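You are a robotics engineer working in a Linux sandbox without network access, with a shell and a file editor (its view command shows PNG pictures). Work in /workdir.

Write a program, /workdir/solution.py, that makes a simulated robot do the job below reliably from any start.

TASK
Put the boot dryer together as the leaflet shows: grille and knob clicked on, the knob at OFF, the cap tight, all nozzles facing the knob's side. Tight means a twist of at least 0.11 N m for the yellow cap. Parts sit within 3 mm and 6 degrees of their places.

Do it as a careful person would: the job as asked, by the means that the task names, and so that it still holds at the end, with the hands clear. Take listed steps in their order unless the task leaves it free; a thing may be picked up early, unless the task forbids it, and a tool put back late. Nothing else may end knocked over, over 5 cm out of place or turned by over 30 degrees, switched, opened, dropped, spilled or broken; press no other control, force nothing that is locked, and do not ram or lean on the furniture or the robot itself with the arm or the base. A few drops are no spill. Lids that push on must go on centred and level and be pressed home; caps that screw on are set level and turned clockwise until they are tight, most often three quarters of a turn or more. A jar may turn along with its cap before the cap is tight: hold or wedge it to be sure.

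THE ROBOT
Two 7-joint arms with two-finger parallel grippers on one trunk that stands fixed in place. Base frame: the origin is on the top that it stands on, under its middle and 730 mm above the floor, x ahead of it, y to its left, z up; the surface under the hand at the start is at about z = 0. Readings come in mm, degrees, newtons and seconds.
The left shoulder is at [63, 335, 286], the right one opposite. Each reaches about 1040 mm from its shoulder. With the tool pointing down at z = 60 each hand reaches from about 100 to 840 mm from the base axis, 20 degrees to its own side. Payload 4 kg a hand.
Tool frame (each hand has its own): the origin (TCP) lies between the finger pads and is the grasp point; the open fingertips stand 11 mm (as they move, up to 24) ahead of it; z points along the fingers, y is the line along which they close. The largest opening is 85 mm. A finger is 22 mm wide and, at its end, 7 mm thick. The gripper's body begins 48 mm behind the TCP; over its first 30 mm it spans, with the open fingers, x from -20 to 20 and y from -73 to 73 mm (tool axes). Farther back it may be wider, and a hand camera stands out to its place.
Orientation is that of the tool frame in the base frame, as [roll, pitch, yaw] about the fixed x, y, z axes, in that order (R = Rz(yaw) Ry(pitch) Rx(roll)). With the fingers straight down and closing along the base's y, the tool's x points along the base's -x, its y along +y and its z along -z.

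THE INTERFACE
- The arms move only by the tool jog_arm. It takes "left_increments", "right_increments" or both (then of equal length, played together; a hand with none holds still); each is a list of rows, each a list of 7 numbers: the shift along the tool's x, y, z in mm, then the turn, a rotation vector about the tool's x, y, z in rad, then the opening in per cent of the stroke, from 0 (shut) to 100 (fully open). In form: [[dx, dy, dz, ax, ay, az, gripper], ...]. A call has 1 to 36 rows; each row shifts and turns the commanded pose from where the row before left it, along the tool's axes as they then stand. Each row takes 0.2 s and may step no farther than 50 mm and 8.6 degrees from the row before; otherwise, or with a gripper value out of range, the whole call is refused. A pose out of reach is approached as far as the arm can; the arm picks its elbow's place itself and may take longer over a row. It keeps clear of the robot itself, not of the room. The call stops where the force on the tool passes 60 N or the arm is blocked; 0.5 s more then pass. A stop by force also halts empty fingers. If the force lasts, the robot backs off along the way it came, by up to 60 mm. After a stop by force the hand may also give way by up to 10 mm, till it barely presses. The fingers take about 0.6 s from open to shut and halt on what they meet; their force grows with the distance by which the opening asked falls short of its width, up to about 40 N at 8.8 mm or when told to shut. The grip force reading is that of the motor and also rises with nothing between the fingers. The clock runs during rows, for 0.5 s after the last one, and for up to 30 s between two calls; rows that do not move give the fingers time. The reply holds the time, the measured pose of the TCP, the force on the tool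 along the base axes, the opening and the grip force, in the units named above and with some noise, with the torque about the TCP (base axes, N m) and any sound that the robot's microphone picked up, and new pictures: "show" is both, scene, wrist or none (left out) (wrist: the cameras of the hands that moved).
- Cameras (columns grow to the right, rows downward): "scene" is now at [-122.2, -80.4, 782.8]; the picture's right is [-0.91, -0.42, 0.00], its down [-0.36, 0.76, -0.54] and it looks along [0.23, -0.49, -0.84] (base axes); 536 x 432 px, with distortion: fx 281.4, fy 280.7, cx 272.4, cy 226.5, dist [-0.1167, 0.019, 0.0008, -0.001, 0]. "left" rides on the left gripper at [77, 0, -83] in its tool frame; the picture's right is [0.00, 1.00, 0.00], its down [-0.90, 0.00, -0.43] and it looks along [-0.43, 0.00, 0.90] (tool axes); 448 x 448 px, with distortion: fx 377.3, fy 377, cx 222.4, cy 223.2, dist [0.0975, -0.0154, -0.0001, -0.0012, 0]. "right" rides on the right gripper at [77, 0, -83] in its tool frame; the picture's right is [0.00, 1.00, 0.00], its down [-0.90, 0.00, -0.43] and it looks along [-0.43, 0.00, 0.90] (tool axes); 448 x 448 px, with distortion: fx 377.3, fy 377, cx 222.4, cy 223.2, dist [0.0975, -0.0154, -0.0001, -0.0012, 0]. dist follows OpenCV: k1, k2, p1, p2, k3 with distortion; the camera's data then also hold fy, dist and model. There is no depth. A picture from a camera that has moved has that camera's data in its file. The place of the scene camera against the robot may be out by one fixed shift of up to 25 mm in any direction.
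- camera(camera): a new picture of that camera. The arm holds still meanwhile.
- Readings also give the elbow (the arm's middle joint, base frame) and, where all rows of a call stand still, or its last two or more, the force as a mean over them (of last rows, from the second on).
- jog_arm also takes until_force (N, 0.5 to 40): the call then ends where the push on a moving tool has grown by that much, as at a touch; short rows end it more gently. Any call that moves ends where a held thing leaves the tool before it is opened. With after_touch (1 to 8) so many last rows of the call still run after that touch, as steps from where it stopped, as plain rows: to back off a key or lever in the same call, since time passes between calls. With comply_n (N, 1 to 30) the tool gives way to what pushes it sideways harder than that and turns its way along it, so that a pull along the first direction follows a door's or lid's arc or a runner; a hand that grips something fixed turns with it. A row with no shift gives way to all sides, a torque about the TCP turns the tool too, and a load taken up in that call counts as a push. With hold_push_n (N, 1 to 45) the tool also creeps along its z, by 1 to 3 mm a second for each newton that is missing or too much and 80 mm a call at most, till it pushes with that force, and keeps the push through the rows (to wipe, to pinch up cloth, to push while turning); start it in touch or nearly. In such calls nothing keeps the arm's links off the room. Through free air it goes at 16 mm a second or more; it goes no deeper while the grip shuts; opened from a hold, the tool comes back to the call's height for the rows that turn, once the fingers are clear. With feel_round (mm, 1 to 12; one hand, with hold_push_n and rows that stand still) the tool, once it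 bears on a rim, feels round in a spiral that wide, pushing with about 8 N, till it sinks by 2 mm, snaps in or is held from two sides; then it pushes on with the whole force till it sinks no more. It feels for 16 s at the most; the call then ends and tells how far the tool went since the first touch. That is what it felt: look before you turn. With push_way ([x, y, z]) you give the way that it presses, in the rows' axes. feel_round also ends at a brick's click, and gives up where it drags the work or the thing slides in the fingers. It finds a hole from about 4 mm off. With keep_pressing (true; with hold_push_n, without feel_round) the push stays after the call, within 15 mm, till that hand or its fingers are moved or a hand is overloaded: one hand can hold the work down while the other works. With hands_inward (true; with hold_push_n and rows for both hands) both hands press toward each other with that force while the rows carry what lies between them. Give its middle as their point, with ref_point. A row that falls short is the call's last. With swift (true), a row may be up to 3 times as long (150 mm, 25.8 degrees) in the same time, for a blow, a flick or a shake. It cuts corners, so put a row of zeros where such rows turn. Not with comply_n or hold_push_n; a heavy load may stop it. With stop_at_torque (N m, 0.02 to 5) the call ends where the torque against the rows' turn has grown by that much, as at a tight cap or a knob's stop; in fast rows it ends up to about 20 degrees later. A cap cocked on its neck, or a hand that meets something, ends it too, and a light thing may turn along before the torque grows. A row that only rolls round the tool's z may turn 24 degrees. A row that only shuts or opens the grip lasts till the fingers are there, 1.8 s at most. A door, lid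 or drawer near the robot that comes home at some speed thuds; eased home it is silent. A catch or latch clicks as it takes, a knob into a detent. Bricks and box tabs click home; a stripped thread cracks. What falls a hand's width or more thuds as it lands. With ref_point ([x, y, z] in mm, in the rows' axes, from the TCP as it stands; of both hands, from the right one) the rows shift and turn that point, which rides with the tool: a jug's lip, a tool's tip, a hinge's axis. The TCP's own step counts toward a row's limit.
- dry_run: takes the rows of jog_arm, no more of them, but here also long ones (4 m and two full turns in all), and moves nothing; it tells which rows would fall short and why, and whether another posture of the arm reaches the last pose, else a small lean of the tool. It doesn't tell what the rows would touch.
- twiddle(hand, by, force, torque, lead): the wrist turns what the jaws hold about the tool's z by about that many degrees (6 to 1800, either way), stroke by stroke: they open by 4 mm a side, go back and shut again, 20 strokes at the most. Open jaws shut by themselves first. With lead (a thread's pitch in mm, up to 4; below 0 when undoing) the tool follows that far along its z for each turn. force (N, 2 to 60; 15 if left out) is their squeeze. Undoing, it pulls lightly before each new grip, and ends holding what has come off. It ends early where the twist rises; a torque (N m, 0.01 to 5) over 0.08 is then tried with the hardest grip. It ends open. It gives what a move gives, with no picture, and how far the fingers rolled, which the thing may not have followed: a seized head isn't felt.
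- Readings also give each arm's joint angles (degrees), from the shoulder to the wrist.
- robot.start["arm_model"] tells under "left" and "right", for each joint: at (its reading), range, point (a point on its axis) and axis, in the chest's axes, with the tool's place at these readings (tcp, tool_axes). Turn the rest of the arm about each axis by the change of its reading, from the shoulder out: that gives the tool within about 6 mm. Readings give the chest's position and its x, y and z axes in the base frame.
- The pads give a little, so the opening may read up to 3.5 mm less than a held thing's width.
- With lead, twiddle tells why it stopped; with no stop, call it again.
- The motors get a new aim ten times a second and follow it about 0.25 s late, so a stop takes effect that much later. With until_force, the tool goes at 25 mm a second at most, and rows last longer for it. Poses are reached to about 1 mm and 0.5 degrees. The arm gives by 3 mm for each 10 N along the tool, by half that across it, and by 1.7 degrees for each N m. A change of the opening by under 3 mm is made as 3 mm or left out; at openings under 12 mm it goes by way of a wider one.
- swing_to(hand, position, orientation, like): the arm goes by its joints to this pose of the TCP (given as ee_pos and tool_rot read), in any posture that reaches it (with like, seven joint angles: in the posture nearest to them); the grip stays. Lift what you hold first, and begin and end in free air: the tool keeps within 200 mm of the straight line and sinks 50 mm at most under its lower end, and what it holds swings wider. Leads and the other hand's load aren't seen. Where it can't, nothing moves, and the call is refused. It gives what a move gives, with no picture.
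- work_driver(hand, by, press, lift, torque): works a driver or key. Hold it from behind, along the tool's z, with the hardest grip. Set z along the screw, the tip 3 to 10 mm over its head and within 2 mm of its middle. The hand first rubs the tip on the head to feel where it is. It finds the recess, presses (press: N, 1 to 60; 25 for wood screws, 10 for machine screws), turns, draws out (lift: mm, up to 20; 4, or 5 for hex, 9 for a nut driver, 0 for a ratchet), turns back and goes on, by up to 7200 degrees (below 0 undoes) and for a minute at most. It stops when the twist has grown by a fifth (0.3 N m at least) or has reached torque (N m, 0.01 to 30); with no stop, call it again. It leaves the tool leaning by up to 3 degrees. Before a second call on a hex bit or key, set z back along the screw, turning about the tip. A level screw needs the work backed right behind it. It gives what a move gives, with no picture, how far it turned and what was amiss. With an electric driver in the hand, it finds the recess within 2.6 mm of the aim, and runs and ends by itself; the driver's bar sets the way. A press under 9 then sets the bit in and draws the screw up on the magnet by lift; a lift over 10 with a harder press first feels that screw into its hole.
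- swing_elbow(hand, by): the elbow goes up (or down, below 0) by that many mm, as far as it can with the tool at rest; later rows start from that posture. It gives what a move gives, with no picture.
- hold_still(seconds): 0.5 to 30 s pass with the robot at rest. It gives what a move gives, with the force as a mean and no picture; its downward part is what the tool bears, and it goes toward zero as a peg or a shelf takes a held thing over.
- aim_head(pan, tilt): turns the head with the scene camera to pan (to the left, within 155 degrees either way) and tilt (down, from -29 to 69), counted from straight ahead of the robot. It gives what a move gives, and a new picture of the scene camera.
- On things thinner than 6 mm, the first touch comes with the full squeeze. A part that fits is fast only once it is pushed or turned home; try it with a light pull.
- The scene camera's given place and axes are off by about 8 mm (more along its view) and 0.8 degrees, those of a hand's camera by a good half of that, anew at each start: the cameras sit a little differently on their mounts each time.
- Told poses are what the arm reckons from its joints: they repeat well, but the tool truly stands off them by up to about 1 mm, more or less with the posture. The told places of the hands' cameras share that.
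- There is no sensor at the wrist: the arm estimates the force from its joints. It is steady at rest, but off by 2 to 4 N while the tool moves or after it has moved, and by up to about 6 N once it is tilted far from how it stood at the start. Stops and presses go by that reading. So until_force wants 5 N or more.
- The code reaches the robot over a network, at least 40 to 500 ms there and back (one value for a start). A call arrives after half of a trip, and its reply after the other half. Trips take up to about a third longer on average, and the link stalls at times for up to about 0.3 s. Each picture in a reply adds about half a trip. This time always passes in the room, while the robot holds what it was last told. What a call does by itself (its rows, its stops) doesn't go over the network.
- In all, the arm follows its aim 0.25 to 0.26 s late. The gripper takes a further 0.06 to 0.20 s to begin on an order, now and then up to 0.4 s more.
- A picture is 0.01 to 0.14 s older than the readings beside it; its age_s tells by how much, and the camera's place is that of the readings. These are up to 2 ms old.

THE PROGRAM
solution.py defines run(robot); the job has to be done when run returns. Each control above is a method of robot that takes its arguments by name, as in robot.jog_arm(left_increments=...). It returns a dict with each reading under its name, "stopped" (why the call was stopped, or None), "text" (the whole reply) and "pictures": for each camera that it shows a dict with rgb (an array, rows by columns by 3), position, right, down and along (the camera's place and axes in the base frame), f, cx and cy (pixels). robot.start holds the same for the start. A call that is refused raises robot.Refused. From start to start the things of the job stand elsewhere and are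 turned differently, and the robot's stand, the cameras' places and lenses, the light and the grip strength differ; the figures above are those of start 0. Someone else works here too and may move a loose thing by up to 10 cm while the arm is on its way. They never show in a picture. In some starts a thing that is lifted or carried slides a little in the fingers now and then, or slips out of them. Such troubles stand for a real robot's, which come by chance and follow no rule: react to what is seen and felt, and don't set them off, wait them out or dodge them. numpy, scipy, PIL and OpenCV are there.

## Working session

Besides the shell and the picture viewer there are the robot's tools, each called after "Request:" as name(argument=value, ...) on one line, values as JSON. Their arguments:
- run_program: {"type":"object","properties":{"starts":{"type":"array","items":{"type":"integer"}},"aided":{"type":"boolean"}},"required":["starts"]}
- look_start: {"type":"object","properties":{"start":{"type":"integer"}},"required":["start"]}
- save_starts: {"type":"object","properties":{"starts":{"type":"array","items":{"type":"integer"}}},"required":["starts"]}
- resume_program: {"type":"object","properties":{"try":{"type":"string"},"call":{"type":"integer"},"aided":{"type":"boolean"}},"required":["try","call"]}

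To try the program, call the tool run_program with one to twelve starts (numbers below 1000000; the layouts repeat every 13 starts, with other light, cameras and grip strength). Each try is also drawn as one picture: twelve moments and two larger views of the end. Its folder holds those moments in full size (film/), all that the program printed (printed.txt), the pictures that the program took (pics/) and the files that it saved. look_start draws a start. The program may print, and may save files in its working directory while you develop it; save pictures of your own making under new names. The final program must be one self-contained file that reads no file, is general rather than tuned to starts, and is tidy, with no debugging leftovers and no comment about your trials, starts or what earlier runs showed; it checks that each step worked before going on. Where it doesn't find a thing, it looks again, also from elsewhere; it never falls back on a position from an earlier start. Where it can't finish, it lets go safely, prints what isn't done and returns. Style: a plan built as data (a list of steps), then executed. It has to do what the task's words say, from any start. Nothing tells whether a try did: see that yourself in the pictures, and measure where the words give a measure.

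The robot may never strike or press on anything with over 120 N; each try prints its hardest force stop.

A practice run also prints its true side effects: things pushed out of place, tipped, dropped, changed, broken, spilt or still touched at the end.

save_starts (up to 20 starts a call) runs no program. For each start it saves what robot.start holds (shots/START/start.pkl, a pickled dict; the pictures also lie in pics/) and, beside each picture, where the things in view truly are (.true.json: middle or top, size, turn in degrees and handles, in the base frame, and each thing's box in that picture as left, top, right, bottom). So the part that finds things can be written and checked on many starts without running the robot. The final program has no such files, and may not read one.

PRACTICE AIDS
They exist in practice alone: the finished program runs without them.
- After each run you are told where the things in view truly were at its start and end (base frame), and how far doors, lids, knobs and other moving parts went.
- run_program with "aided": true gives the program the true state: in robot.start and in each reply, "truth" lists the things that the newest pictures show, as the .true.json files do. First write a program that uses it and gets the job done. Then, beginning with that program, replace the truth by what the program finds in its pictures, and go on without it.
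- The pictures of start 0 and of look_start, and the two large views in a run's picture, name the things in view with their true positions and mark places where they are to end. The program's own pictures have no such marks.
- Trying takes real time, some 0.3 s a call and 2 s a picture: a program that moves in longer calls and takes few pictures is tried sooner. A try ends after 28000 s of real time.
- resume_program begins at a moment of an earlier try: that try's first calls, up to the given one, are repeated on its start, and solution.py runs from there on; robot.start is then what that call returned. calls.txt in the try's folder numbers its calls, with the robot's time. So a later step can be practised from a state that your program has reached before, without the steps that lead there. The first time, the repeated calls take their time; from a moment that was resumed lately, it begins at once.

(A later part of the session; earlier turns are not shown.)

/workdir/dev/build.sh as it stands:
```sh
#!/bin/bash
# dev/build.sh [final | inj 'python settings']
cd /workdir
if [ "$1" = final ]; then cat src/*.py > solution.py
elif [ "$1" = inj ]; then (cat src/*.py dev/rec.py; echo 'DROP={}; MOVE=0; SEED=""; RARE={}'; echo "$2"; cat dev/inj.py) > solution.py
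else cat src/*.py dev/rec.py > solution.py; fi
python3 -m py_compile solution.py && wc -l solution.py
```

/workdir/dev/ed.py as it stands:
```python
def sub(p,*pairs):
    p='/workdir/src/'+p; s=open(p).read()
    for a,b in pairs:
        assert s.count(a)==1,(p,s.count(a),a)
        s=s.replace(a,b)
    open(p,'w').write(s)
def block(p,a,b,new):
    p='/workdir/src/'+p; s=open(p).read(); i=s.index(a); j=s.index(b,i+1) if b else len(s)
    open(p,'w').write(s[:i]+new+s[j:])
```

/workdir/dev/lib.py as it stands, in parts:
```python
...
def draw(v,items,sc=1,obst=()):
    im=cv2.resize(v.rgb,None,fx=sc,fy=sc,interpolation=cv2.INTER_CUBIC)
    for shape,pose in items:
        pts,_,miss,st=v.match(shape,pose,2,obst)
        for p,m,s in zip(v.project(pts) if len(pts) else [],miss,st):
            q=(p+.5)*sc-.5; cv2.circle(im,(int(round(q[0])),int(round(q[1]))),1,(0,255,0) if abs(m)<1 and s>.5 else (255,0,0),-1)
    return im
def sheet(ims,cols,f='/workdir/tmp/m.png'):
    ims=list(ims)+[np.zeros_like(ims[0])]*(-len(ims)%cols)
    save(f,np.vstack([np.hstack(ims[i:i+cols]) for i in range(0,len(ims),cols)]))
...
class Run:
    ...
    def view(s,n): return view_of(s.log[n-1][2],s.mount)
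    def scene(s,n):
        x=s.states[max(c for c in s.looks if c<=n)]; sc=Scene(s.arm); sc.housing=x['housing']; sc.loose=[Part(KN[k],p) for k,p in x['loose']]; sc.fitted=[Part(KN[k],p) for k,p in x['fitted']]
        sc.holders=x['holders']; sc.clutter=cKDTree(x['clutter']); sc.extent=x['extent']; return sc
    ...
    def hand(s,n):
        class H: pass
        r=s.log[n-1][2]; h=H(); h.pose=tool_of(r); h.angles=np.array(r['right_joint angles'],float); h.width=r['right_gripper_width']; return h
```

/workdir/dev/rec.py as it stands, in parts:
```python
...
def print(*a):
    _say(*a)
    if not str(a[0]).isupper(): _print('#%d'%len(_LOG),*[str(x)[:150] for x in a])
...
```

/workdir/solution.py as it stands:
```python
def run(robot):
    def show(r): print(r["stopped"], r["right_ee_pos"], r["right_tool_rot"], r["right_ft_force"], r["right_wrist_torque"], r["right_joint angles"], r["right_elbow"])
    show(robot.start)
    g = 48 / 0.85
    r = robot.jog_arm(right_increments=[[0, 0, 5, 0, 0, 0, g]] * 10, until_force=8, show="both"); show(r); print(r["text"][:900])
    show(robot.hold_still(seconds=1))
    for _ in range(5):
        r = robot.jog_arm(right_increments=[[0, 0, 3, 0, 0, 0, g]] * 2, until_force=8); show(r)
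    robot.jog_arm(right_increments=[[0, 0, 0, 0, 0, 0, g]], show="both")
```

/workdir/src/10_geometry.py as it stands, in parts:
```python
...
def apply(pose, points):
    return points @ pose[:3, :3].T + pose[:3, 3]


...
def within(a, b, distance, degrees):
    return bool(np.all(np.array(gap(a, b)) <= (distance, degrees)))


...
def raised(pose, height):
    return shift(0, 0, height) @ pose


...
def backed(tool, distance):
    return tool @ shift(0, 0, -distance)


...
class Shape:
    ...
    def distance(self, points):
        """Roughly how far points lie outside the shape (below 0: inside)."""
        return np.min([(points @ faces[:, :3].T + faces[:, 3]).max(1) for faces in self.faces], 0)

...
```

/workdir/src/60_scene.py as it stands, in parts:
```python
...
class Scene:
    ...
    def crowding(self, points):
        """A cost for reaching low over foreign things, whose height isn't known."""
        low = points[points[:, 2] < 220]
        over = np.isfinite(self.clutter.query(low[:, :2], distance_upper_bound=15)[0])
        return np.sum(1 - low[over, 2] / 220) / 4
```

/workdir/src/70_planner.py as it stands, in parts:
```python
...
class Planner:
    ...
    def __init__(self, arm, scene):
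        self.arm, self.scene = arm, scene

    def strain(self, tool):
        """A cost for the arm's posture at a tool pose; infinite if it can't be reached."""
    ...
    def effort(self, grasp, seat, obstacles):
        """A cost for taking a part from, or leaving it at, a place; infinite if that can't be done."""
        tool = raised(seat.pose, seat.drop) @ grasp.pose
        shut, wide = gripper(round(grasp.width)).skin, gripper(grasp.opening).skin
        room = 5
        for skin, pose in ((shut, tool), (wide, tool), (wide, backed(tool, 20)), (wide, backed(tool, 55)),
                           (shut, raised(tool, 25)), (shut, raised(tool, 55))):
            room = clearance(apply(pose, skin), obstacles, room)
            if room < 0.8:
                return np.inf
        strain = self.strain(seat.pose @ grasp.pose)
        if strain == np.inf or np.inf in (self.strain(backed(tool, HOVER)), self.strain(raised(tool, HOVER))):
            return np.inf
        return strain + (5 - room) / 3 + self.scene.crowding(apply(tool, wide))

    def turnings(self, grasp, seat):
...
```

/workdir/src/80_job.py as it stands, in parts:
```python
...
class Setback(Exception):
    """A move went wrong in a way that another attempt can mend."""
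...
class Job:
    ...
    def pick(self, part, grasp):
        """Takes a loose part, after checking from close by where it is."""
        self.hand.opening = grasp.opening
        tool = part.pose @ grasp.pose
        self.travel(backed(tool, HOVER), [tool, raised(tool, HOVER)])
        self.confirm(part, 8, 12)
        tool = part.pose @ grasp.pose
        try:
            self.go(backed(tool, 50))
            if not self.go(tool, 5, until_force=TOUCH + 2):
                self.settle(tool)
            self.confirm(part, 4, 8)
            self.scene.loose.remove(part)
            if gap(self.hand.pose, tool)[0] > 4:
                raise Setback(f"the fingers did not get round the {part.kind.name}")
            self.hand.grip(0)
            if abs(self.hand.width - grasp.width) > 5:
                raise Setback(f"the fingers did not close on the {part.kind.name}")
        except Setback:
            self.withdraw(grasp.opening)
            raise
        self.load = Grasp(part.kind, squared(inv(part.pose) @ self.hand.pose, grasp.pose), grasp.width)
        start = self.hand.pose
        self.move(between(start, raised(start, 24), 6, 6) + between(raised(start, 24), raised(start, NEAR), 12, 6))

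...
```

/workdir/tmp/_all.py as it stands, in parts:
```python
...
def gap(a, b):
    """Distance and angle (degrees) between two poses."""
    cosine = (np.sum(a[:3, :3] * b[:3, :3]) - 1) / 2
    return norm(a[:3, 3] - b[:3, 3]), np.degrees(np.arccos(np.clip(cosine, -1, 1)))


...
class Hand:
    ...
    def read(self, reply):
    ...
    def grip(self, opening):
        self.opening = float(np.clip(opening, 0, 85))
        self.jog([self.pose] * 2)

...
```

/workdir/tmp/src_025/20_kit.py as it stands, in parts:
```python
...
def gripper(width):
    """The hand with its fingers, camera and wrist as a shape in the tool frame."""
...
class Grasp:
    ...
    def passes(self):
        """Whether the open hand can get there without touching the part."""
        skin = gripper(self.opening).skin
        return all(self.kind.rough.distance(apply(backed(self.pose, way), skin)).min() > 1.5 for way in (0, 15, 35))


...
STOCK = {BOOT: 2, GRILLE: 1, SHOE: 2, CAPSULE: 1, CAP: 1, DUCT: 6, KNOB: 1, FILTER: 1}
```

Request:
resume_program(try="027_start39", call=608, aided=true)

```text
start 39: the program ran to its end; ended at 1247 s after 8 calls; force stops 0; side effects: boots boot0 is still touched; picture: runs/028_start39/film.png
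truly, at the start (base frame, mm): fan housing middle [219.0, -591.0, 38.0], turned 109.0 degrees; air duct middle [281.0, -1003.0, 51.0], turned 88.0 degrees; air duct middle [202.0, -1001.0, 51.0], turned 88.0 degrees; air duct middle [284.0, -931.0, 51.0], turned 88.0 degrees; air duct middle [204.0, -929.0, 51.0], turned 88.0 degrees; air duct middle [286.0, -860.0, 51.0], turned 88.0 degrees; air duct middle [206.0, -857.0, 51.0], turned 88.0 degrees; orange boot nozzle middle [191.0, -306.0, 56.0], turned 85.0 degrees; blue shoe nozzle middle [175.0, -236.0, 59.0], turned 85.0 degrees; orange boot nozzle middle [204.0, -170.0, 56.0], turned 85.0 degrees; blue shoe nozzle middle [187.0, -100.0, 59.0], turned 85.0 degrees; white filter middle [402.0, -954.0, 8.0], turned 96.0 degrees; green scent capsule middle [409.0, -394.0, 21.0], turned 61.0 degrees; blue grille middle [387.0, -856.0, 12.0], turned 97.0 degrees; yellow cap middle [286.0, -351.0, 13.0], turned 116.0 degrees; timer knob middle [293.0, -214.0, 9.0], turned 169.0 degrees
truly, at the end (base frame, mm): fan housing middle [219.0, -591.0, 38.0], turned 109.0 degrees; air duct middle [219.0, -724.0, 160.0], turned 109.0 degrees; air duct middle [136.0, -488.0, 160.0], turned 109.0 degrees; air duct middle [218.0, -724.0, 90.0], turned 109.0 degrees; air duct middle [192.0, -648.0, 90.0], turned 109.0 degrees; air duct middle [162.0, -563.0, 90.0], turned 109.0 degrees; orange boot nozzle middle [392.0, -543.0, 17.0], turned 175.0 degrees; blue shoe nozzle middle [192.0, -649.0, 168.0], turned 109.0 degrees; orange boot nozzle middle [204.0, -170.0, 56.0], turned 85.0 degrees; blue shoe nozzle middle [162.0, -563.0, 168.0], turned 109.0 degrees; blue grille middle [285.0, -664.0, 71.0], turned 109.0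 degrees; timer knob middle [221.0, -480.0, 75.0], turned 110.0 degrees; nozzle holder middle [178.0, -202.0, 13.0], turned 85.0 degrees; red side board middle [390.0, 70.0, 43.0], turned 90.0 degrees; red side board middle [336.0, 70.0, 43.0], turned 90.0 degrees; duct holder middle [244.0, -930.0, 13.0], turned 88.0 degrees
wrist_torque: [0.14, -0.27, -0.2]
left_gripper_width: 85.1
left_grip_force: 0.1
left_joint angles: [1.2, 13.3, -3.8, 77.8, 0.9, 88.9, 175.2]
left_elbow: [157.0, 332.9, 695.0]
right_ee_pos: [407.6, -518.9, 57.3]
right_tool_rot: [-179.8, -29.8, -179.0]
right_ft_force: [2.6, -0.9, 2.1]
right_wrist_torque: [0.39, 0.21, -0.13]
right_gripper_width: 48.4
right_grip_force: 0.1
right_joint angles: [-13.1, 50.0, 12.5, 88.0, 2.7, 70.0, -157.0]
right_elbow: [374.1, -409.0, 555.0]
right joints allow a turn about the tool's z of: [80.0, -360.0]
chest position: [0.0, -0.1, 285.8]
chest axes: [[1.0, 0.0, 0.0], [0.0, 1.0, 0.0], [0.0, 0.0, 1.0]]
head pan, tilt: [-51.9, 53.2]
stopped in row 8 (right hand): the force on the tool changed by as much as was asked; the commanded pose now lie
None [407.6, -518.8, 57.3] [-179.8, -29.8, -179.0] [2.4, -1.2, 1.5] [0.39, 0.23, -0.14] [-13.1, 50.0, 12.5, 87.9, 2.7, 70.0, -157.0] [374.1, -409.0, 555.0]
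stopped in row 2 (right hand): the force on the tool changed by as much as was asked; the commanded pose now lies on the row's line, as far along as the tool got [407.7, -518.9, 57.2] [-179.7, -29.7, -178.9] [2.9, -0.1, 1.1] [0.27, 0.32, -0.03] [-12.9, 50.0, 12.6, 88.1, 2.7, 69.8, -156.9] [374.0, -407.9, 555.0]
stopped in row 2 (right hand): the force on the tool changed by as much as was asked; the commanded pose now lies on the row's line, as far along as the tool got [407.5, -519.1, 57.1] [-179.4, -29.8, -179.3] [2.4, -1.5, -0.5] [0.38, 0.3, -0.25] [-12.7, 50.1, 12.9, 88.1, 2.6, 69.9, -157.1] [373.6, -406.8, 555.1]
stopped in row 2 (right hand): the force on the tool changed by as much as was asked; the commanded pose now lies on the row's line, as far along as the tool got [407.3, -519.0, 57.3] [-179.8, -30.0, -179.1] [1.8, -1.2, 1.2] [0.38, 0.12, -0.27] [-12.9, 50.2, 12.9, 87.7, 2.4, 70.3, -156.8] [375.2, -407.8, 554.0]
stopped in row 2 (right hand): the force on the tool changed by as much as was asked; the commanded pose now lies on the row's line, as far along as the tool got [407.1, -519.7, 57.2] [-179.8, -30.0, -179.1] [3.3, -2.3, 2.7] [0.46, 0.16, -0.37] [-12.8, 50.2, 13.1, 87.7, 2.4, 70.3, -156.7] [375.0, -407.1, 554.1]
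stopped in row 2 (right hand): the force on the tool changed by as much as was asked; the commanded pose now lies on the row's line, as far along as the tool got [407.0, -519.7, 57.0] [-179.3, -29.7, -179.3] [1.9, -1.3, 1.5] [0.32, 0.07, -0.26] [-12.5, 50.0, 13.3, 88.2, 2.4, 69.6, -156.9] [374.1, -404.8, 555.0]
```

```bash
cd /workdir && cat tmp/p.py; cat > tmp/e.py <<'EOF'
exec(open('/workdir/dev/ed.py').read())
sub('20_kit.py',('''        skin = gripper(self.opening).skin
        return all(self.kind.rough.distance(apply(backed(self.pose, way), skin)).min() > 1.5 for way in (0, 15, 35))
''','''        skin = gripper(self.opening).skin
        return all(self.kind.rough.distance(apply(backed(self.pose, way), skin)).min() > 2 for way in range(0, 50, 3))
'''))
sub('70_planner.py',('''        self.arm, self.scene = arm, scene
''','''        self.arm, self.scene = arm, scene
        self.failed_grips = []
'''),
('''        for skin, pose in ((shut, tool), (wide, tool), (wide, backed(tool, 20)), (wide, backed(tool, 55)),
                           (shut, raised(tool, 25)), (shut, raised(tool, 55))):
''','''        for skin, pose in ([(wide, backed(tool, way)) for way in (0, 55, 20, 6, 13, 29, 40)]
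                           + [(shut, raised(tool, way)) for way in (0, 12, 25, 55)]):
'''),
('''        return strain + (5 - room) / 3 + self.scene.crowding(apply(tool, wide))
''','''        failures = sum(within(tool, other, 15, 25) + within(tool, other, 6, 6) for other in self.failed_grips)
        return strain + (5 - room) / 3 + self.scene.crowding(apply(tool, wide)) + 3 * failures
'''))
sub('80_job.py',('''            if gap(self.hand.pose, tool)[0] > 4:
                raise Setback(f"the fingers did not get round the {part.kind.name}")
            self.hand.grip(0)
            if abs(self.hand.width - grasp.width) > 5:
                raise Setback(f"the fingers did not close on the {part.kind.name}")
''','''            if gap(self.hand.pose, tool)[0] <= 4:
                self.hand.grip(0)
            if abs(self.hand.width - grasp.width) > 5 or self.hand.opening:
                self.planner.failed_grips.append(tool)
                raise Setback(f"the fingers did not get hold of the {part.kind.name}")
'''))
EOF
cat > tmp/g.py <<'EOF'
exec(open('/workdir/dev/lib.py').read())
import time
for K in STOCK:
    t=time.process_time(); new=np.array([g.passes for g in K.grasps]); t=time.process_time()-t
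    old=np.array([all(K.rough.distance(apply(backed(g.pose,w),gripper(g.opening).skin)).min()>1.5 for w in (0,15,35)) for g in K.grasps])
    print(K.name,len(old),old.sum(),new.sum(),'%.1f s'%t)
EOF
python3 tmp/e.py && python3 tmp/g.py
```

```text
exec(open('/workdir/dev/lib.py').read())
import time
S={**load('tmp/scenes0.pkl'),**load('tmp/scenes1.pkl')}
KN={k.name:k for k in NAMES.values()}
def scene_of(s):
    st=load(glob.glob('runs/01[23]_start%d/rec.pkl'%s)[0])[0]; arm=Arm(st,'right'); sc=Scene(arm)
    H,M,L,hs,cl,ex=S[s]; sc.housing=H; sc.loose=[Part(KN[n],p) for n,p in L]; sc.holders=list(hs); sc.clutter=cKDTree(cl); sc.extent=ex
    return arm,sc,Planner(arm,sc)
class Hd: pass
if __name__=='__main__' and len(sys.argv)>1:
  for s in sorted(S):
    if s%2!=int(sys.argv[1]): continue
    arm,sc,pl=scene_of(s); h=Hd(); h.pose=pointing_down((300,-500,300),0,0); h.angles=arm.posture(h.pose); h.width=50
    line=''; t=time.process_time()
    for step in PLAN:
        if step.action is not Job.insert: continue
        k=step.kind; goal=Seat(sc.housing@shift(*step.place),step.depth,step.drop,True)
        parts=sorted((p for p in sc.loose if p.kind is k),key=lambda p:gap(p.pose,goal.pose)[0]); part=parts[0]
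        c=pl.transfer(part,[goal])
        if not c:
            line+=' | %s NONE'%k.name[:4]+(' detour' if pl.detour(part,goal) else ' STUCK'); sc.loose.remove(part); sc.fitted.append(Part(k,shift(*step.place))); continue
        g=c[0]; tool=part.pose@g.pose; h.width=g.opening
        path,q=pl.route(h,backed(tool,HOVER)); tag=''
        if not path: tag+='R'
        elif abs(q[2])>25: tag+='r'
        if tag: q=arm.posture(backed(tool,HOVER))
        tr=arm.follow(q,respaced([backed(tool,HOVER),tool,raised(tool,NEAR)],20,6))
        if not tr: tag+='F'; tr=[arm.posture(raised(tool,NEAR))]
        h.pose=raised(tool,NEAR); h.angles=tr[-1]; h.width=g.width; sc.loose.remove(part)
        cost,g2=pl.best_turning(g,goal,sc.things()+sc.fixtures); T=raised(goal.pose,goal.depth+NEAR)@g2.pose
        path,q=pl.route(h,T,g2)
        if not path: tag+='C'; q=arm.posture(T); path=[T]
        tr=arm.follow(q,respaced([T,goal.pose@g2.pose,backed(goal.pose@g2.pose,HOVER)],20,6))
        if not tr: tag+='G'; tr=[arm.posture(backed(goal.pose@g2.pose,HOVER))]
        h.pose=backed(goal.pose@g2.pose,HOVER); h.angles=tr[-1]
        sc.fitted.append(Part(k,shift(*step.place)))
        line+=' | %s t%.0f z%.0f c%.1f j%.0f h%.0f %s'%(k.name[:4],angle(g.pose[:3,2],-Z),g.pose[2,3],cost,q[2],max(p[2,3] for p in path),tag)
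    print(s,'%.0fs'%(time.process_time()-t),line,flush=True)
boot nozzle 1296 1010 986 8.0 s
grille 648 533 525 4.2 s
shoe nozzle 1080 963 945 4.8 s
capsule 216 216 216 2.2 s
cap 216 216 216 0.7 s
duct 432 397 395 1.6 s
knob 5184 5184 5184 14.7 s
filter 216 216 216 0.7 s
```

```bash
cd /workdir && cat > tmp/e.py <<'EOF'
exec(open('/workdir/dev/ed.py').read())
sub('80_job.py',('''            if gap(self.hand.pose, tool)[0] <= 4:
                self.hand.grip(0)
            if abs(self.hand.width - grasp.width) > 5 or self.hand.opening:
''','''            reached = gap(self.hand.pose, tool)[0] <= 4
            if reached:
                self.hand.grip(0)
            if not reached or abs(self.hand.width - grasp.width) > 5:
'''))
EOF
python3 tmp/e.py; dev/par.sh tmp/p.py > tmp/new.txt; mv src src_new; cp -r tmp/src_025 src; dev/par.sh tmp/p.py > tmp/old.txt; rm -r src; mv src_new src; python3 - <<'EOF'
for a,b in zip(open('/workdir/tmp/old.txt'),open('/workdir/tmp/new.txt')):
    A=a.strip().split('|'); B=b.strip().split('|'); print(A[0],B[0],[(x.strip(),y.strip()) for x,y in zip(A[1:],B[1:]) if x.split()[:3]!=y.split()[:3] or 'NONE' in y])
EOF
```

```text
14 8s   14 9s   []
16 7s   16 9s   []
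18 6s   18 8s   []
20 6s   20 7s   []
22 6s   22 8s   []
24 6s   24 7s   []
13 7s   13 9s   []
15 6s   15 7s   []
17 5s   17 6s   []
19 6s   19 7s   []
21 6s   21 8s   []
23 7s   23 9s   []
25 6s   25 8s   []
```

```bash
cd /workdir
dev/build.sh inj 'DROP={"boot nozzle":.6,"shoe nozzle":.6,"duct":.2,"knob":.3,"cap":.3,"capsule":.2,"grille":.3,"filter":.3};SEED="b"'
```

```text
1972 solution.py
```

Request:
run_program(starts=[39,1,2,4,7,8])

```text
start 39: the program ran to its end; ended at 1493 s after 678 calls; force stops 0; side effects: none; picture: runs/029_start39/film.png
truly, at the start (base frame, mm): fan housing middle [219.0, -591.0, 38.0], turned 109.0 degrees; air duct middle [281.0, -1003.0, 51.0], turned 88.0 degrees; air duct middle [202.0, -1001.0, 51.0], turned 88.0 degrees; air duct middle [284.0, -931.0, 51.0], turned 88.0 degrees; air duct middle [204.0, -929.0, 51.0], turned 88.0 degrees; air duct middle [286.0, -860.0, 51.0], turned 88.0 degrees; air duct middle [206.0, -857.0, 51.0], turned 88.0 degrees; orange boot nozzle middle [191.0, -306.0, 56.0], turned 85.0 degrees; blue shoe nozzle middle [175.0, -236.0, 59.0], turned 85.0 degrees; orange boot nozzle middle [204.0, -170.0, 56.0], turned 85.0 degrees; blue shoe nozzle middle [187.0, -100.0, 59.0], turned 85.0 degrees; white filter middle [402.0, -954.0, 8.0], turned 96.0 degrees; green scent capsule middle [409.0, -394.0, 21.0], turned 61.0 degrees; blue grille middle [387.0, -856.0, 12.0], turned 97.0 degrees; yellow cap middle [286.0, -351.0, 13.0], turned 116.0 degrees; timer knob middle [293.0, -214.0, 9.0], turned 169.0 degrees
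truly, at the end (base frame, mm): fan housing middle [219.0, -591.0, 38.0], turned 109.0 degrees; air duct middle [219.0, -725.0, 160.0], turned 109.0 degrees; air duct middle [218.0, -724.0, 90.0], turned 109.0 degrees; air duct middle [192.0, -648.0, 90.0], turned 109.0 degrees; orange boot nozzle middle [240.0, -717.0, 235.0], turned 109.0 degrees; blue shoe nozzle middle [192.0, -648.0, 168.0], turned 109.0 degrees; orange boot nozzle middle [150.0, -14.0, 55.0], turned 156.0 degrees; timer knob middle [221.0, -480.0, 75.0], turned 109.0 degrees; red side board middle [336.0, 70.0, 43.0], turned 90.0 degrees; red side board middle [390.0, 70.0, 43.0], turned 90.0 degrees; divider middle [282.0, 70.0, 43.0], turned 90.0 degrees; nozzle holder middle [178.0, -202.0, 13.0], turned 85.0 degrees; divider middle [228.0, 72.0, 43.0], turned 91.0 degrees; end board middle [174.0, 94.0, 103.0], turned 90.0 degrees; end board middle [121.0, 75.0, 103.0], turned 90.0 degrees; board stand middle [255.0, 70.0, 16.0], turned 90.0 degrees
#40 test drop at [ 399. -930.   81.]
#40 Trying again to lay the filter in the recess: the filter slipped out of the fingers.
#206 test drop at [ 180. -634.  186.]
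#206 Trying again to plug a duct onto column 4: the duct slipped out of the fingers.
#340 test drop at [ 282. -398.  238.]
#340 Trying again to plug a shoe nozzle onto column 2: the shoe nozzle slipped out of the fingers.
#400 Trying again to plug a duct onto column 4: the duct was not where it had been seen.
#412 Trying again to plug a duct onto column 4: the duct was not where it had been seen.
#560 test drop at [ 228. -430.  283.]
#560 Trying again to plug a boot nozzle onto column 4: the boot nozzle slipped out of the fingers.
#676 Could not plug a boot nozzle onto column 4: no boot nozzle was found.
#678 Not done: plug a boot nozzle onto column 4.
cpu 238 MB 300

start 1: the program ran to its end; ended at 383 s after 171 calls; force stops 0; side effects: boots cap on the floor; picture: runs/029_start1/film.png
truly, at the start (base frame, mm): fan housing middle [212.0, -505.0, 38.0], turned 87.0 degrees; air duct middle [230.0, -875.0, 51.0], turned 95.0 degrees; air duct middle [151.0, -882.0, 51.0], turned 95.0 degrees; air duct middle [224.0, -803.0, 51.0], turned 95.0 degrees; air duct middle [144.0, -810.0, 51.0], turned 95.0 degrees; air duct middle [217.0, -731.0, 51.0], turned 95.0 degrees; air duct middle [137.0, -738.0, 51.0], turned 95.0 degrees; orange boot nozzle middle [208.0, -216.0, 56.0], turned 109.0 degrees; blue shoe nozzle middle [165.0, -159.0, 59.0], turned 109.0 degrees; orange boot nozzle middle [164.0, -88.0, 56.0], turned 109.0 degrees; blue shoe nozzle middle [120.0, -31.0, 59.0], turned 109.0 degrees; green scent capsule middle [420.0, -315.0, 21.0], turned 116.0 degrees; blue grille middle [385.0, -686.0, 12.0], turned 74.0 degrees; yellow cap middle [275.0, -136.0, 13.0], turned 80.0 degrees; timer knob middle [353.0, -100.0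, 9.0], turned 129.0 degrees; red side board middle [390.0, 170.0, 43.0], turned 90.0 degrees
truly, at the end (base frame, mm): fan housing middle [213.0, -505.0, 38.0], turned 87.0 degrees; air duct middle [230.0, -875.0, 51.0], turned 95.0 degrees; air duct middle [151.0, -882.0, 51.0], turned 95.0 degrees; air duct middle [224.0, -803.0, 51.0], turned 95.0 degrees; air duct middle [144.0, -810.0, 51.0], turned 95.0 degrees; air duct middle [217.0, -731.0, 51.0], turned 95.0 degrees; air duct middle [137.0, -738.0, 51.0], turned 95.0 degrees; orange boot nozzle middle [208.0, -216.0, 56.0], turned 109.0 degrees; blue shoe nozzle middle [165.0, -159.0, 59.0], turned 109.0 degrees; orange boot nozzle middle [164.0, -88.0, 56.0], turned 109.0 degrees; blue shoe nozzle middle [120.0, -31.0, 59.0], turned 109.0 degrees; green scent capsule middle [251.0, -492.0, 64.0], turned 84.0 degrees; timer knob middle [353.0, -100.0, 9.0], turned 129.0 degrees; red side board middle [390.0, 170.0, 43.0], turned 90.0 degrees; nozzle holder middle [154.0, -127.0, 13.0], turned 109.0 degrees; red side board middle [336.0, 170.0, 43.0], turned 90.0 degrees
#41 test drop at [ 254. -613.  137.]
#41 Trying again to lay the filter in the recess: the filter slipped out of the fingers.
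#138 test drop at [ 320. -392.  125.]
#138 Trying again to set the cap on the neck: the cap slipped out of the fingers.
#170 Could not set the cap on the neck: no cap was found.
#171 Not done: set the cap on the neck; screw the cap tight; set the knob on the shaft; click the knob on; turn the knob to OFF; plug a duct onto column 4;
cpu 43 MB 187

start 2: the program ran to its end; ended at 1225 s after 567 calls; force stops 0; side effects: none; picture: runs/029_start2/film.png
truly, at the start (base frame, mm): fan housing middle [213.0, -571.0, 38.0], turned 86.0 degrees; air duct middle [285.0, -939.0, 51.0], turned 107.0 degrees; air duct middle [209.0, -962.0, 51.0], turned 107.0 degrees; air duct middle [264.0, -870.0, 51.0], turned 107.0 degrees; air duct middle [188.0, -893.0, 51.0], turned 107.0 degrees; air duct middle [244.0, -801.0, 51.0], turned 107.0 degrees; air duct middle [167.0, -824.0, 51.0], turned 107.0 degrees; orange boot nozzle middle [227.0, -356.0, 56.0], turned 97.0 degrees; blue shoe nozzle middle [195.0, -291.0, 59.0], turned 97.0 degrees; orange boot nozzle middle [209.0, -221.0, 56.0], turned 97.0 degrees; blue shoe nozzle middle [178.0, -156.0, 59.0], turned 97.0 degrees; white filter middle [377.0, -871.0, 8.0], turned 84.0 degrees; green scent capsule middle [422.0, -453.0, 21.0], turned 102.0 degrees; blue grille middle [378.0, -775.0, 12.0], turned 84.0 degrees; yellow cap middle [332.0, -325.0, 13.0], turned 99.0 degrees; timer knob middle [366.0, -200.0, 9.0], turned 167.0 degrees
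truly, at the end (base frame, mm): fan housing middle [213.0, -571.0, 38.0], turned 86.0 degrees; air duct middle [177.0, -443.0, 160.0], turned 176.0 degrees; air duct middle [158.0, -692.0, 160.0], turned 176.0 degrees; air duct middle [164.0, -613.0, 90.0], turned 86.0 degrees; air duct middle [159.0, -692.0, 90.0], turned 86.0 degrees; air duct middle [177.0, -443.0, 90.0], turned 175.0 degrees; air duct middle [172.0, -523.0, 90.0], turned 86.0 degrees; orange boot nozzle middle [181.0, -693.0, 235.0], turned 85.0 degrees; blue shoe nozzle middle [164.0, -612.0, 168.0], turned 86.0 degrees; orange boot nozzle middle [182.0, -343.0, 43.0], turned -13.0 degrees; blue shoe nozzle middle [172.0, -523.0, 168.0], turned 86.0 degrees; blue grille middle [244.0, -664.0, 71.0], turned 86.0 degrees; yellow cap middle [252.0, -559.0, 78.0], turned 51.0 degrees; timer knob middle [258.0, -469.0, 75.0], turned 86.0 degrees; nozzle holder middle [191.0, -257.0, 13.0], turned 97.0 degrees; red side board middle [390.0, 70.0, 43.0], turned 90.0 degrees
#151 test drop at [ 370. -285.   91.]
#151 Trying again to set the knob on the shaft: the knob slipped out of the fingers.
#225 test drop at [ 189. -734.  180.]
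#225 Trying again to plug a duct onto column 3: the duct slipped out of the fingers.
#323 test drop at [ 214. -564.  259.]
#323 Trying again to plug a shoe nozzle onto column 2: the shoe nozzle slipped out of the fingers.
#374 Trying again to plug a shoe nozzle onto column 2: the shoe nozzle slipped out of the fingers.
#391 Trying again to plug a shoe nozzle onto column 2: the shoe nozzle had shifted.
#430 test drop at [ 279. -337.  243.]
#430 Trying again to plug a shoe nozzle onto column 3: the shoe nozzle slipped out of the fingers.
#558 test drop at [ 196. -437.  328.]
#558 Trying again to plug a boot nozzle onto column 4: the boot nozzle slipped out of the fingers.
#565 Could not plug a boot nozzle onto column 4: the boot nozzle lies where it can't be gripped.
#567 Not done: plug a boot nozzle onto column 4.
cpu 90 MB 184

start 4: the program ran to its end; ended at 984 s after 486 calls; force stops 0; side effects: none; picture: runs/029_start4/film.png
truly, at the start (base frame, mm): fan housing middle [212.0, -582.0, 38.0], turned 100.0 degrees; air duct middle [270.0, -961.0, 51.0], turned 108.0 degrees; air duct middle [194.0, -985.0, 51.0], turned 108.0 degrees; air duct middle [248.0, -892.0, 51.0], turned 108.0 degrees; air duct middle [172.0, -916.0, 51.0], turned 108.0 degrees; air duct middle [226.0, -824.0, 51.0], turned 108.0 degrees; air duct middle [150.0, -848.0, 51.0], turned 108.0 degrees; orange boot nozzle middle [230.0, -354.0, 56.0], turned 95.0 degrees; blue shoe nozzle middle [200.0, -288.0, 59.0], turned 95.0 degrees; orange boot nozzle middle [217.0, -218.0, 56.0], turned 95.0 degrees; blue shoe nozzle middle [188.0, -153.0, 59.0], turned 95.0 degrees; green scent capsule middle [368.0, -389.0, 21.0], turned 94.0 degrees; blue grille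 middle [389.0, -795.0, 12.0], turned 65.0 degrees; yellow cap middle [309.0, -267.0, 13.0], turned 60.0 degrees; timer knob middle [295.0, -171.0, 9.0], turned 161.0 degrees; red side board middle [390.0, 70.0, 43.0], turned 90.0 degrees
truly, at the end (base frame, mm): fan housing middle [212.0, -581.0, 38.0], turned 100.0 degrees; air duct middle [147.0, -466.0, 160.0], turned 9.0 degrees; air duct middle [137.0, -795.0, 17.0], turned 100.0 degrees; air duct middle [176.0, -633.0, 90.0], turned 100.0 degrees; air duct middle [189.0, -712.0, 90.0], turned 100.0 degrees; air duct middle [147.0, -466.0, 90.0], turned 99.0 degrees; air duct middle [160.0, -545.0, 90.0], turned 100.0 degrees; orange boot nozzle middle [230.0, -354.0, 56.0], turned 95.0 degrees; blue shoe nozzle middle [176.0, -633.0, 168.0], turned 99.0 degrees; orange boot nozzle middle [217.0, -219.0, 56.0], turned 95.0 degrees; blue shoe nozzle middle [160.0, -545.0, 168.0], turned 100.0 degrees; blue grille middle [265.0, -664.0, 71.0], turned 100.0 degrees; yellow cap middle [247.0, -560.0, 78.0], turned 0.0 degrees; timer knob middle [232.0, -471.0, 75.0], turned 100.0 degrees; red side board middle [390.0, 70.0, 43.0], turned 90.0 degrees; duct holder middle [210.0, -904.0, 13.0], turned 108.0 degrees
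#90 test drop at [ 356. -433.  112.]
#90 Trying again to put the capsule in the neck: the capsule slipped out of the fingers.
#137 test drop at [ 326. -424.  114.]
#137 Trying again to set the cap on the neck: the cap slipped out of the fingers.
#247 test drop at [ 158. -503.  193.]
#247 Trying again to plug a duct onto column 4: the duct slipped out of the fingers.
#289 test drop at [ 162. -552.  194.]
#289 Trying again to plug a duct onto column 3: the duct slipped out of the fingers.
#405 test drop at [ 241. -202.  225.]
#405 Trying again to plug a shoe nozzle onto column 3: the shoe nozzle slipped out of the fingers.
#477 test drop at [ 195. -751.  246.]
#477 Trying again to plug a duct onto column 1: the duct slipped out of the fingers.
#484 Could not plug a duct onto column 1: the duct lies where it can't be gripped.
#486 Not done: plug a duct onto column 1; plug a boot nozzle onto column 1; plug a boot nozzle onto column 4.
cpu 111 MB 184

start 7: the program ran to its end; ended at 978 s after 418 calls; force stops 0; side effects: none; picture: runs/029_start7/film.png
truly, at the start (base frame, mm): fan housing middle [233.0, -481.0, 38.0], turned 85.0 degrees; air duct middle [285.0, -844.0, 51.0], turned 102.0 degrees; air duct middle [206.0, -861.0, 51.0], turned 102.0 degrees; air duct middle [270.0, -774.0, 51.0], turned 102.0 degrees; air duct middle [192.0, -790.0, 51.0], turned 102.0 degrees; air duct middle [255.0, -703.0, 51.0], turned 102.0 degrees; air duct middle [177.0, -720.0, 51.0], turned 102.0 degrees; orange boot nozzle middle [199.0, -245.0, 56.0], turned 93.0 degrees; blue shoe nozzle middle [172.0, -178.0, 59.0], turned 93.0 degrees; orange boot nozzle middle [192.0, -109.0, 56.0], turned 93.0 degrees; blue shoe nozzle middle [166.0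, -42.0, 59.0], turned 93.0 degrees; white filter middle [406.0, -878.0, 8.0], turned 89.0 degrees; green scent capsule middle [381.0, -350.0, 21.0], turned 106.0 degrees; blue grille middle [375.0, -747.0, 12.0], turned 90.0 degrees; yellow cap middle [336.0, -252.0, 13.0], turned 123.0 degrees; timer knob middle [274.0, -31.0, 9.0], turned 163.0 degrees
truly, at the end (base frame, mm): fan housing middle [233.0, -481.0, 38.0], turned 85.0 degrees; air duct middle [285.0, -844.0, 51.0], turned 102.0 degrees; air duct middle [206.0, -861.0, 51.0], turned 102.0 degrees; air duct middle [178.0, -602.0, 90.0], turned 85.0 degrees; air duct middle [199.0, -353.0, 90.0], turned 177.0 degrees; air duct middle [192.0, -433.0, 90.0], turned 176.0 degrees; orange boot nozzle middle [199.0, -245.0, 56.0], turned 93.0 degrees; blue shoe nozzle middle [171.0, -153.0, 62.0], turned 2.0 degrees; orange boot nozzle middle [193.0, -107.0, 56.0], turned 94.0 degrees; yellow cap middle [272.0, -469.0, 78.0], turned 61.0 degrees; timer knob middle [280.0, -380.0, 75.0], turned 86.0 degrees; nozzle holder middle [171.0, -144.0, 13.0], turned 93.0 degrees; red side board middle [390.0, 170.0, 43.0], turned 90.0 degrees; red side board middle [336.0, 170.0, 43.0], turned 90.0 degrees; divider middle [282.0, 170.0, 43.0], turned 90.0 degrees; divider middle [228.0, 170.0, 43.0], turned 90.0 degrees
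#115 Trying again to set the cap on the neck: the cap was not where it had been seen.
#135 test drop at [ 385. -282.  102.]
#135 Trying again to set the cap on the neck: the cap slipped out of the fingers.
#322 test drop at [ 216. -210.  224.]
#322 Trying again to plug a shoe nozzle onto column 2: the shoe nozzle slipped out of the fingers.
#417 Could not plug a shoe nozzle onto column 3: no shoe nozzle was found.
#418 Not done: plug a shoe nozzle onto column 3; plug a duct onto column 4; plug a duct onto column 1; plug a boot nozzle onto column 1; plug a boot nozzle
cpu 159 MB 290

start 8: the program ran to its end; ended at 794 s after 375 calls; force stops 0; side effects: none; picture: runs/029_start8/film.png
truly, at the start (base frame, mm): fan housing middle [252.0, -486.0, 38.0], turned 92.0 degrees; air duct middle [281.0, -881.0, 51.0], turned 101.0 degrees; air duct middle [202.0, -897.0, 51.0], turned 101.0 degrees; air duct middle [266.0, -811.0, 51.0], turned 101.0 degrees; air duct middle [188.0, -827.0, 51.0], turned 101.0 degrees; air duct middle [252.0, -740.0, 51.0], turned 101.0 degrees; air duct middle [174.0, -756.0, 51.0], turned 101.0 degrees; orange boot nozzle middle [243.0, -204.0, 56.0], turned 102.0 degrees; blue shoe nozzle middle [205.0, -143.0, 59.0], turned 102.0 degrees; orange boot nozzle middle [213.0, -71.0, 56.0], turned 102.0 degrees; blue shoe nozzle middle [176.0, -10.0, 59.0], turned 102.0 degrees; white filter middle [400.0, -874.0, 8.0], turned 93.0 degrees; green scent capsule middle [418.0, -243.0, 21.0], turned 83.0 degrees; blue grille middle [393.0, -713.0, 12.0], turned 88.0 degrees; yellow cap middle [329.0, -144.0, 13.0], turned 77.0 degrees; timer knob middle [361.0, -56.0, 9.0], turned 142.0 degrees
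truly, at the end (base frame, mm): fan housing middle [252.0, -486.0, 38.0], turned 92.0 degrees; air duct middle [281.0, -881.0, 51.0], turned 101.0 degrees; air duct middle [202.0, -897.0, 51.0], turned 101.0 degrees; air duct middle [209.0, -533.0, 90.0], turned 92.0 degrees; air duct middle [211.0, -612.0, 90.0], turned 92.0 degrees; air duct middle [202.0, -362.0, 90.0], turned -178.0 degrees; air duct middle [205.0, -442.0, 90.0], turned -178.0 degrees; orange boot nozzle middle [253.0, -205.0, 54.0], turned 101.0 degrees; blue shoe nozzle middle [228.0, -144.0, 41.0], turned 84.0 degrees; orange boot nozzle middle [213.0, -71.0, 56.0], turned 102.0 degrees; blue shoe nozzle middle [209.0, -533.0, 168.0], turned 92.0 degrees; blue grille middle [293.0, -574.0, 71.0], turned 92.0 degrees; yellow cap middle [289.0, -470.0, 78.0], turned 19.0 degrees; timer knob middle [286.0, -380.0, 75.0], turned 92.0 degrees; red side board middle [390.0, 170.0, 43.0], turned 90.0 degrees; red side board middle [336.0, 170.0, 43.0], turned 90.0 degrees
#151 test drop at [ 367. -271.  115.]
#151 Trying again to set the knob on the shaft: the knob slipped out of the fingers.
#249 test drop at [ 240. -608.  183.]
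#249 Trying again to plug a duct onto column 2: the duct slipped out of the fingers.
#295 test drop at [ 215. -722.  164.]
#295 Trying again to plug a duct onto column 1: the duct slipped out of the fingers.
#337 test drop at [ 257. -188.  224.]
#337 Trying again to plug a shoe nozzle onto column 2: the shoe nozzle slipped out of the fingers.
#374 Could not plug a shoe nozzle onto column 3: the shoe nozzle lies where it can't be gripped.
#375 Not done: plug a shoe nozzle onto column 3; plug a duct onto column 4; plug a duct onto column 1; plug a boot nozzle onto column 1; plug a boot nozzle
cpu 95 MB 186
```

```bash
cd /workdir
grep -h "^#1[0-3][0-9] " runs/029_start7/notes.txt | cut -c1-160 | head -24; grep -h "^#\(39[0-9]\|40[0-9]\|41[0-9]\|42[0-9]\) " runs/029_start39/notes.txt | cut -c1-160; cat > tmp/v.py <<'EOF'
exec(open('/workdir/dev/lib.py').read())
ims=[]
for nm,calls in (('029_start7',(115,-14)),('029_start39',(400,412)),('029_start2',(-1,)),('029_start4',(-1,)),('029_start8',(-1,-2))):
    R=Run(nm)
    for n in calls:
        n=R.looks[n] if n<0 else n
        S=R.scene(10**6 if n>=R.looks[-2] else n); v=R.view(n)
        items=[(p.kind.shape,p.pose) for p in S.loose]
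        im=draw(v,items,1).copy(); cv2.putText(im,nm[4:]+' #%d'%n,(5,20),0,.7,(255,0,255),2); ims.append(im)
sheet(ims,4)
EOF
python3 tmp/v.py
```

```text
#100 t=213 jog_arm z 101.2 row 20: the force on the tool changed by as much as was asked 
#103 t=217 SEATED capsule 1.0 [ 0.  -0.7 -0.2] 0.3
#103 t=217 > carry_out set the cap on the neck
#103 t=217 > pick cap cap
#103 t=217 > unwind 
#107 t=228    locate True 0.92 [336.6, -251.1, 0.8, 0.0, 0.0, 0.0] d [0.5 0. ]
#113 t=236    locate False 0.01 [336.6, -251.1, 0.8, 0.0, 0.0, 0.0] d [0. 0.]
#115 t=239 Trying again to set the cap on the neck: the cap was not where it had been seen.
#115 t=239 > search cap
#116 t=241 > look_around 
#122 t=255    found cap [386.3, -240.4, -0.4, 0.0, 0.0, 0.0] 0.90
#122 t=255 > pick cap cap
#124 t=261    locate True 0.87 [386.4, -240.4, 0.2, -0.0, 0.0, -0.0] d [0.6 0. ]
#130 t=269    locate True 0.74 [386.1, -240.6, -0.1, -0.0, 0.0, -0.0] d [0.5 0. ]
#132 t=273 > put  
#135 t=277 test drop at [ 385. -282.  102.]
#135 t=277 Trying again to set the cap on the neck: the cap slipped out of the fingers.
#135 t=277 > search cap
#136 t=279 > look_around 
#391 t=794    load shoe nozzle 0.76->0.90 [0.8, -0.1, 0.2, 0.0, -0.7, 0.0]
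#391 t=794    housing [0.0, -0.1, -0.0, -0.0, 0.0, 0.0]
#391 t=794    support [-0.2, -0.1, 0.0, 0.0, -0.0, -0.1]
#395 t=800 jog_arm z 201.4 row 16: the force on the tool changed by as much as was asked 
#398 t=804 SEATED shoe nozzle 1.0 [-0.9 -0.1 -0.9] 0.4
#398 t=804 > carry_out plug a duct onto column 4
#398 t=804 > pick duct duct
#400 t=818    locate False 0.26 [311.1, -0.6, 6.1, -0.0, -0.0, -18.7] d [0. 0.]
#400 t=818 Trying again to plug a duct onto column 4: the duct was not where it had been seen.
#400 t=818 > search duct
#401 t=820 > look_around 
#407 t=831    found duct [134.0, -31.1, 5.9, -0.0, -0.0, 68.2] 0.60
#407 t=831 > pick duct duct
#407 t=831 > unwind 
#412 t=866    locate False 0.20 [134.0, -31.1, 5.9, -0.0, -0.0, 68.2] d [0. 0.]
#412 t=866 Trying again to plug a duct onto column 4: the duct was not where it had been seen.
#412 t=866 > search duct
#413 t=868 > look_around 
#419 t=884 > survey   Traceback (most recent call last):
  File "/workdir/tmp/v.py", line 7, in <module>
    S=R.scene(10**6 if n>=R.looks[-2] else n); v=R.view(n)
                                                 ~~~~~~^^^
  File "<string>", line 42, in view
  File "<string>", line 8, in view_of
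KeyError: 'right'
```

View /workdir/tmp/m.png

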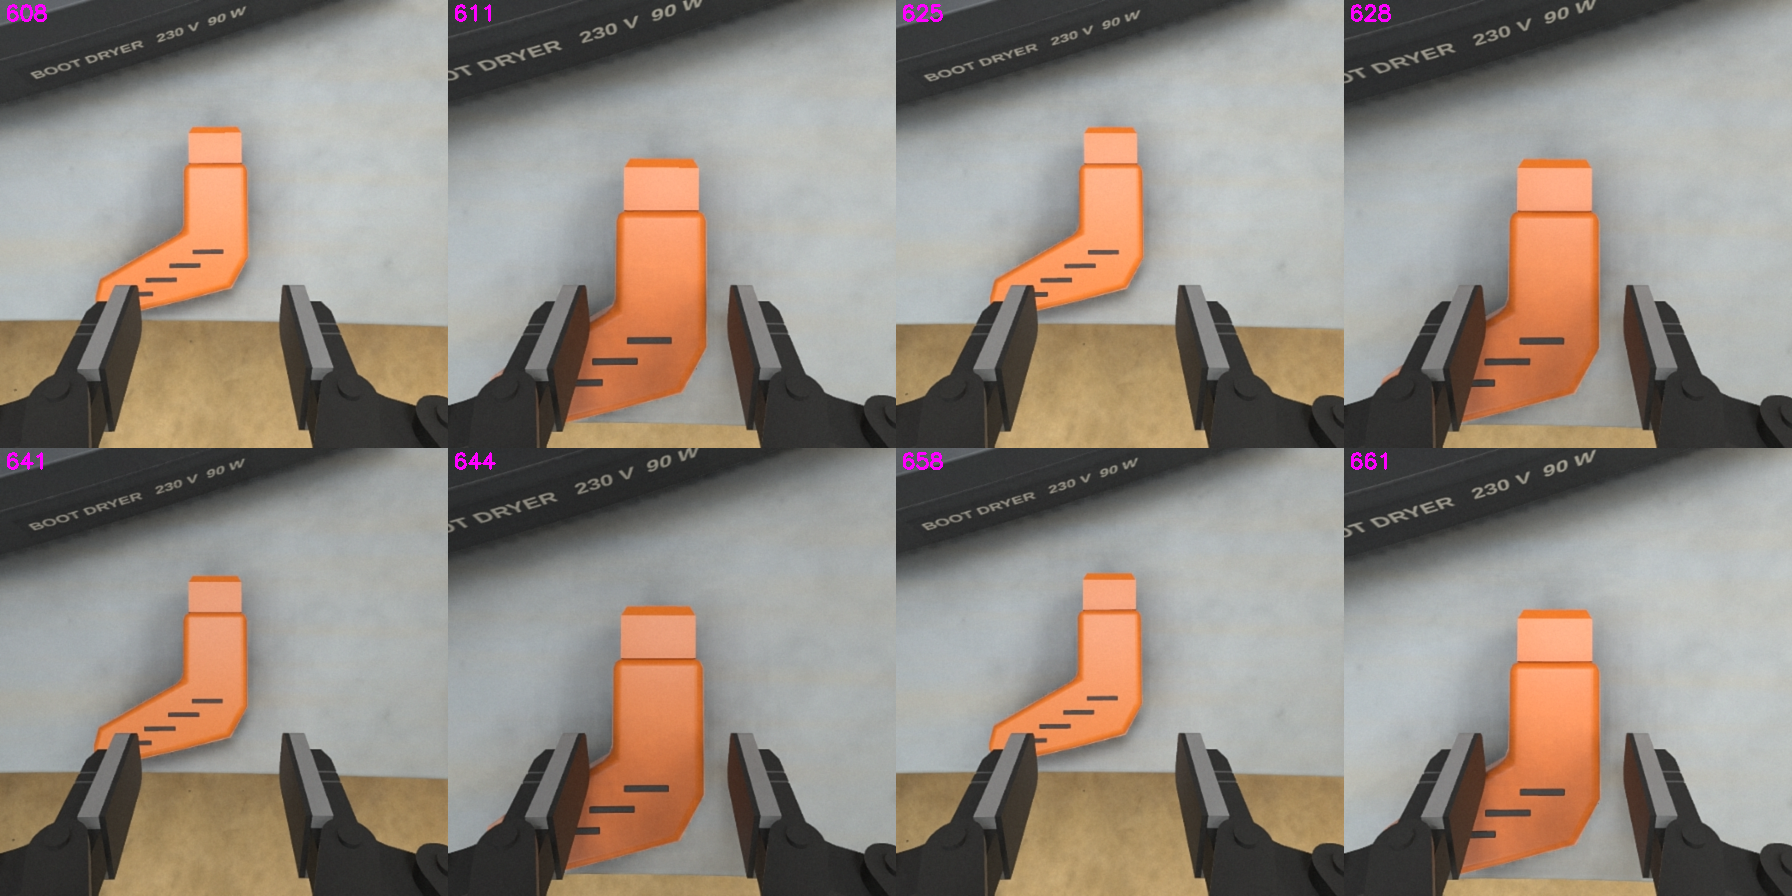

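```bash
cd /workdir && sed -i "s/('029_start7',(115,-14))/('029_start7',(-14,-16))/" tmp/v.py && python3 tmp/v.py; grep -h "found\|search\|drop" runs/029_start39/notes.txt | cut -c1-130 | tail -32
```

```text
#24 t=65    found capsule [410.1, -393.2, -0.0, 0.0, -0.0, 0.0] 0.87
#24 t=65    found cap [286.4, -349.7, -0.6, 0.0, 0.0, 0.0] 0.89
#24 t=65    found duct [204.6, -928.2, 6.0, -0.0, -0.0, 88.1] 0.95
#24 t=65    found duct [284.5, -930.6, 6.3, 0.0, -0.0, 88.5] 0.93
#24 t=65    found duct [286.7, -858.8, 6.2, -0.0, -0.0, -1.7] 0.92
#24 t=65    found duct [202.2, -1000.1, 5.4, 0.0, -0.0, 88.2] 0.92
#24 t=65    found duct [207.0, -856.4, 6.2, -0.0, -0.0, 88.0] 0.90
#24 t=65    found duct [282.1, -1002.7, 5.5, -0.0, -0.0, -2.0] 0.88
#24 t=65    found knob [293.9, -212.6, -0.9, 0.0, 0.0, 78.9] 0.86
#24 t=65    found filter [402.7, -952.3, -0.2, 0.0, -0.0, 6.5] 0.81
#40 t=124 test drop at [ 399. -930.   81.]
#40 t=124 > search filter
#48 t=146    found filter [400.2, -935.5, -1.2, 0.0, 0.0, -12.7] 0.83
#206 t=463 test drop at [ 180. -634.  186.]
#206 t=463 > search duct
#225 t=509    found duct [311.1, -0.6, 6.1, -0.0, -0.0, -18.7] 0.60
#340 t=702 test drop at [ 282. -398.  238.]
#340 t=702 > search shoe nozzle
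#347 t=718    found shoe nozzle [307.8, -393.2, 16.8, -1.7, 90.3, 3.2] 0.90
#400 t=818 > search duct
#407 t=831    found duct [134.0, -31.1, 5.9, -0.0, -0.0, 68.2] 0.60
#412 t=866 > search duct
#432 t=916    found duct [187.1, -610.6, 82.3, -5.6, 89.6, 7.2] 0.87
#458 t=986 > search duct
#465 t=1003    found duct [351.0, -542.2, 17.4, 0.5, 90.8, 0.4] 0.84
#560 t=1175 test drop at [ 228. -430.  283.]
#560 t=1175 > search boot nozzle
#567 t=1192    found boot nozzle [257.6, -405.0, 16.6, -89.9, -4.2, 4.2] 0.88
#591 t=1242 > search boot nozzle
#600 t=1260    found boot nozzle [344.7, -563.4, 16.2, -85.1, 34.7, -34.7] 0.85
#639 t=1354 > search boot nozzle
#676 t=1465 Could not plug a boot nozzle onto column 4: no boot nozzle was found.
```

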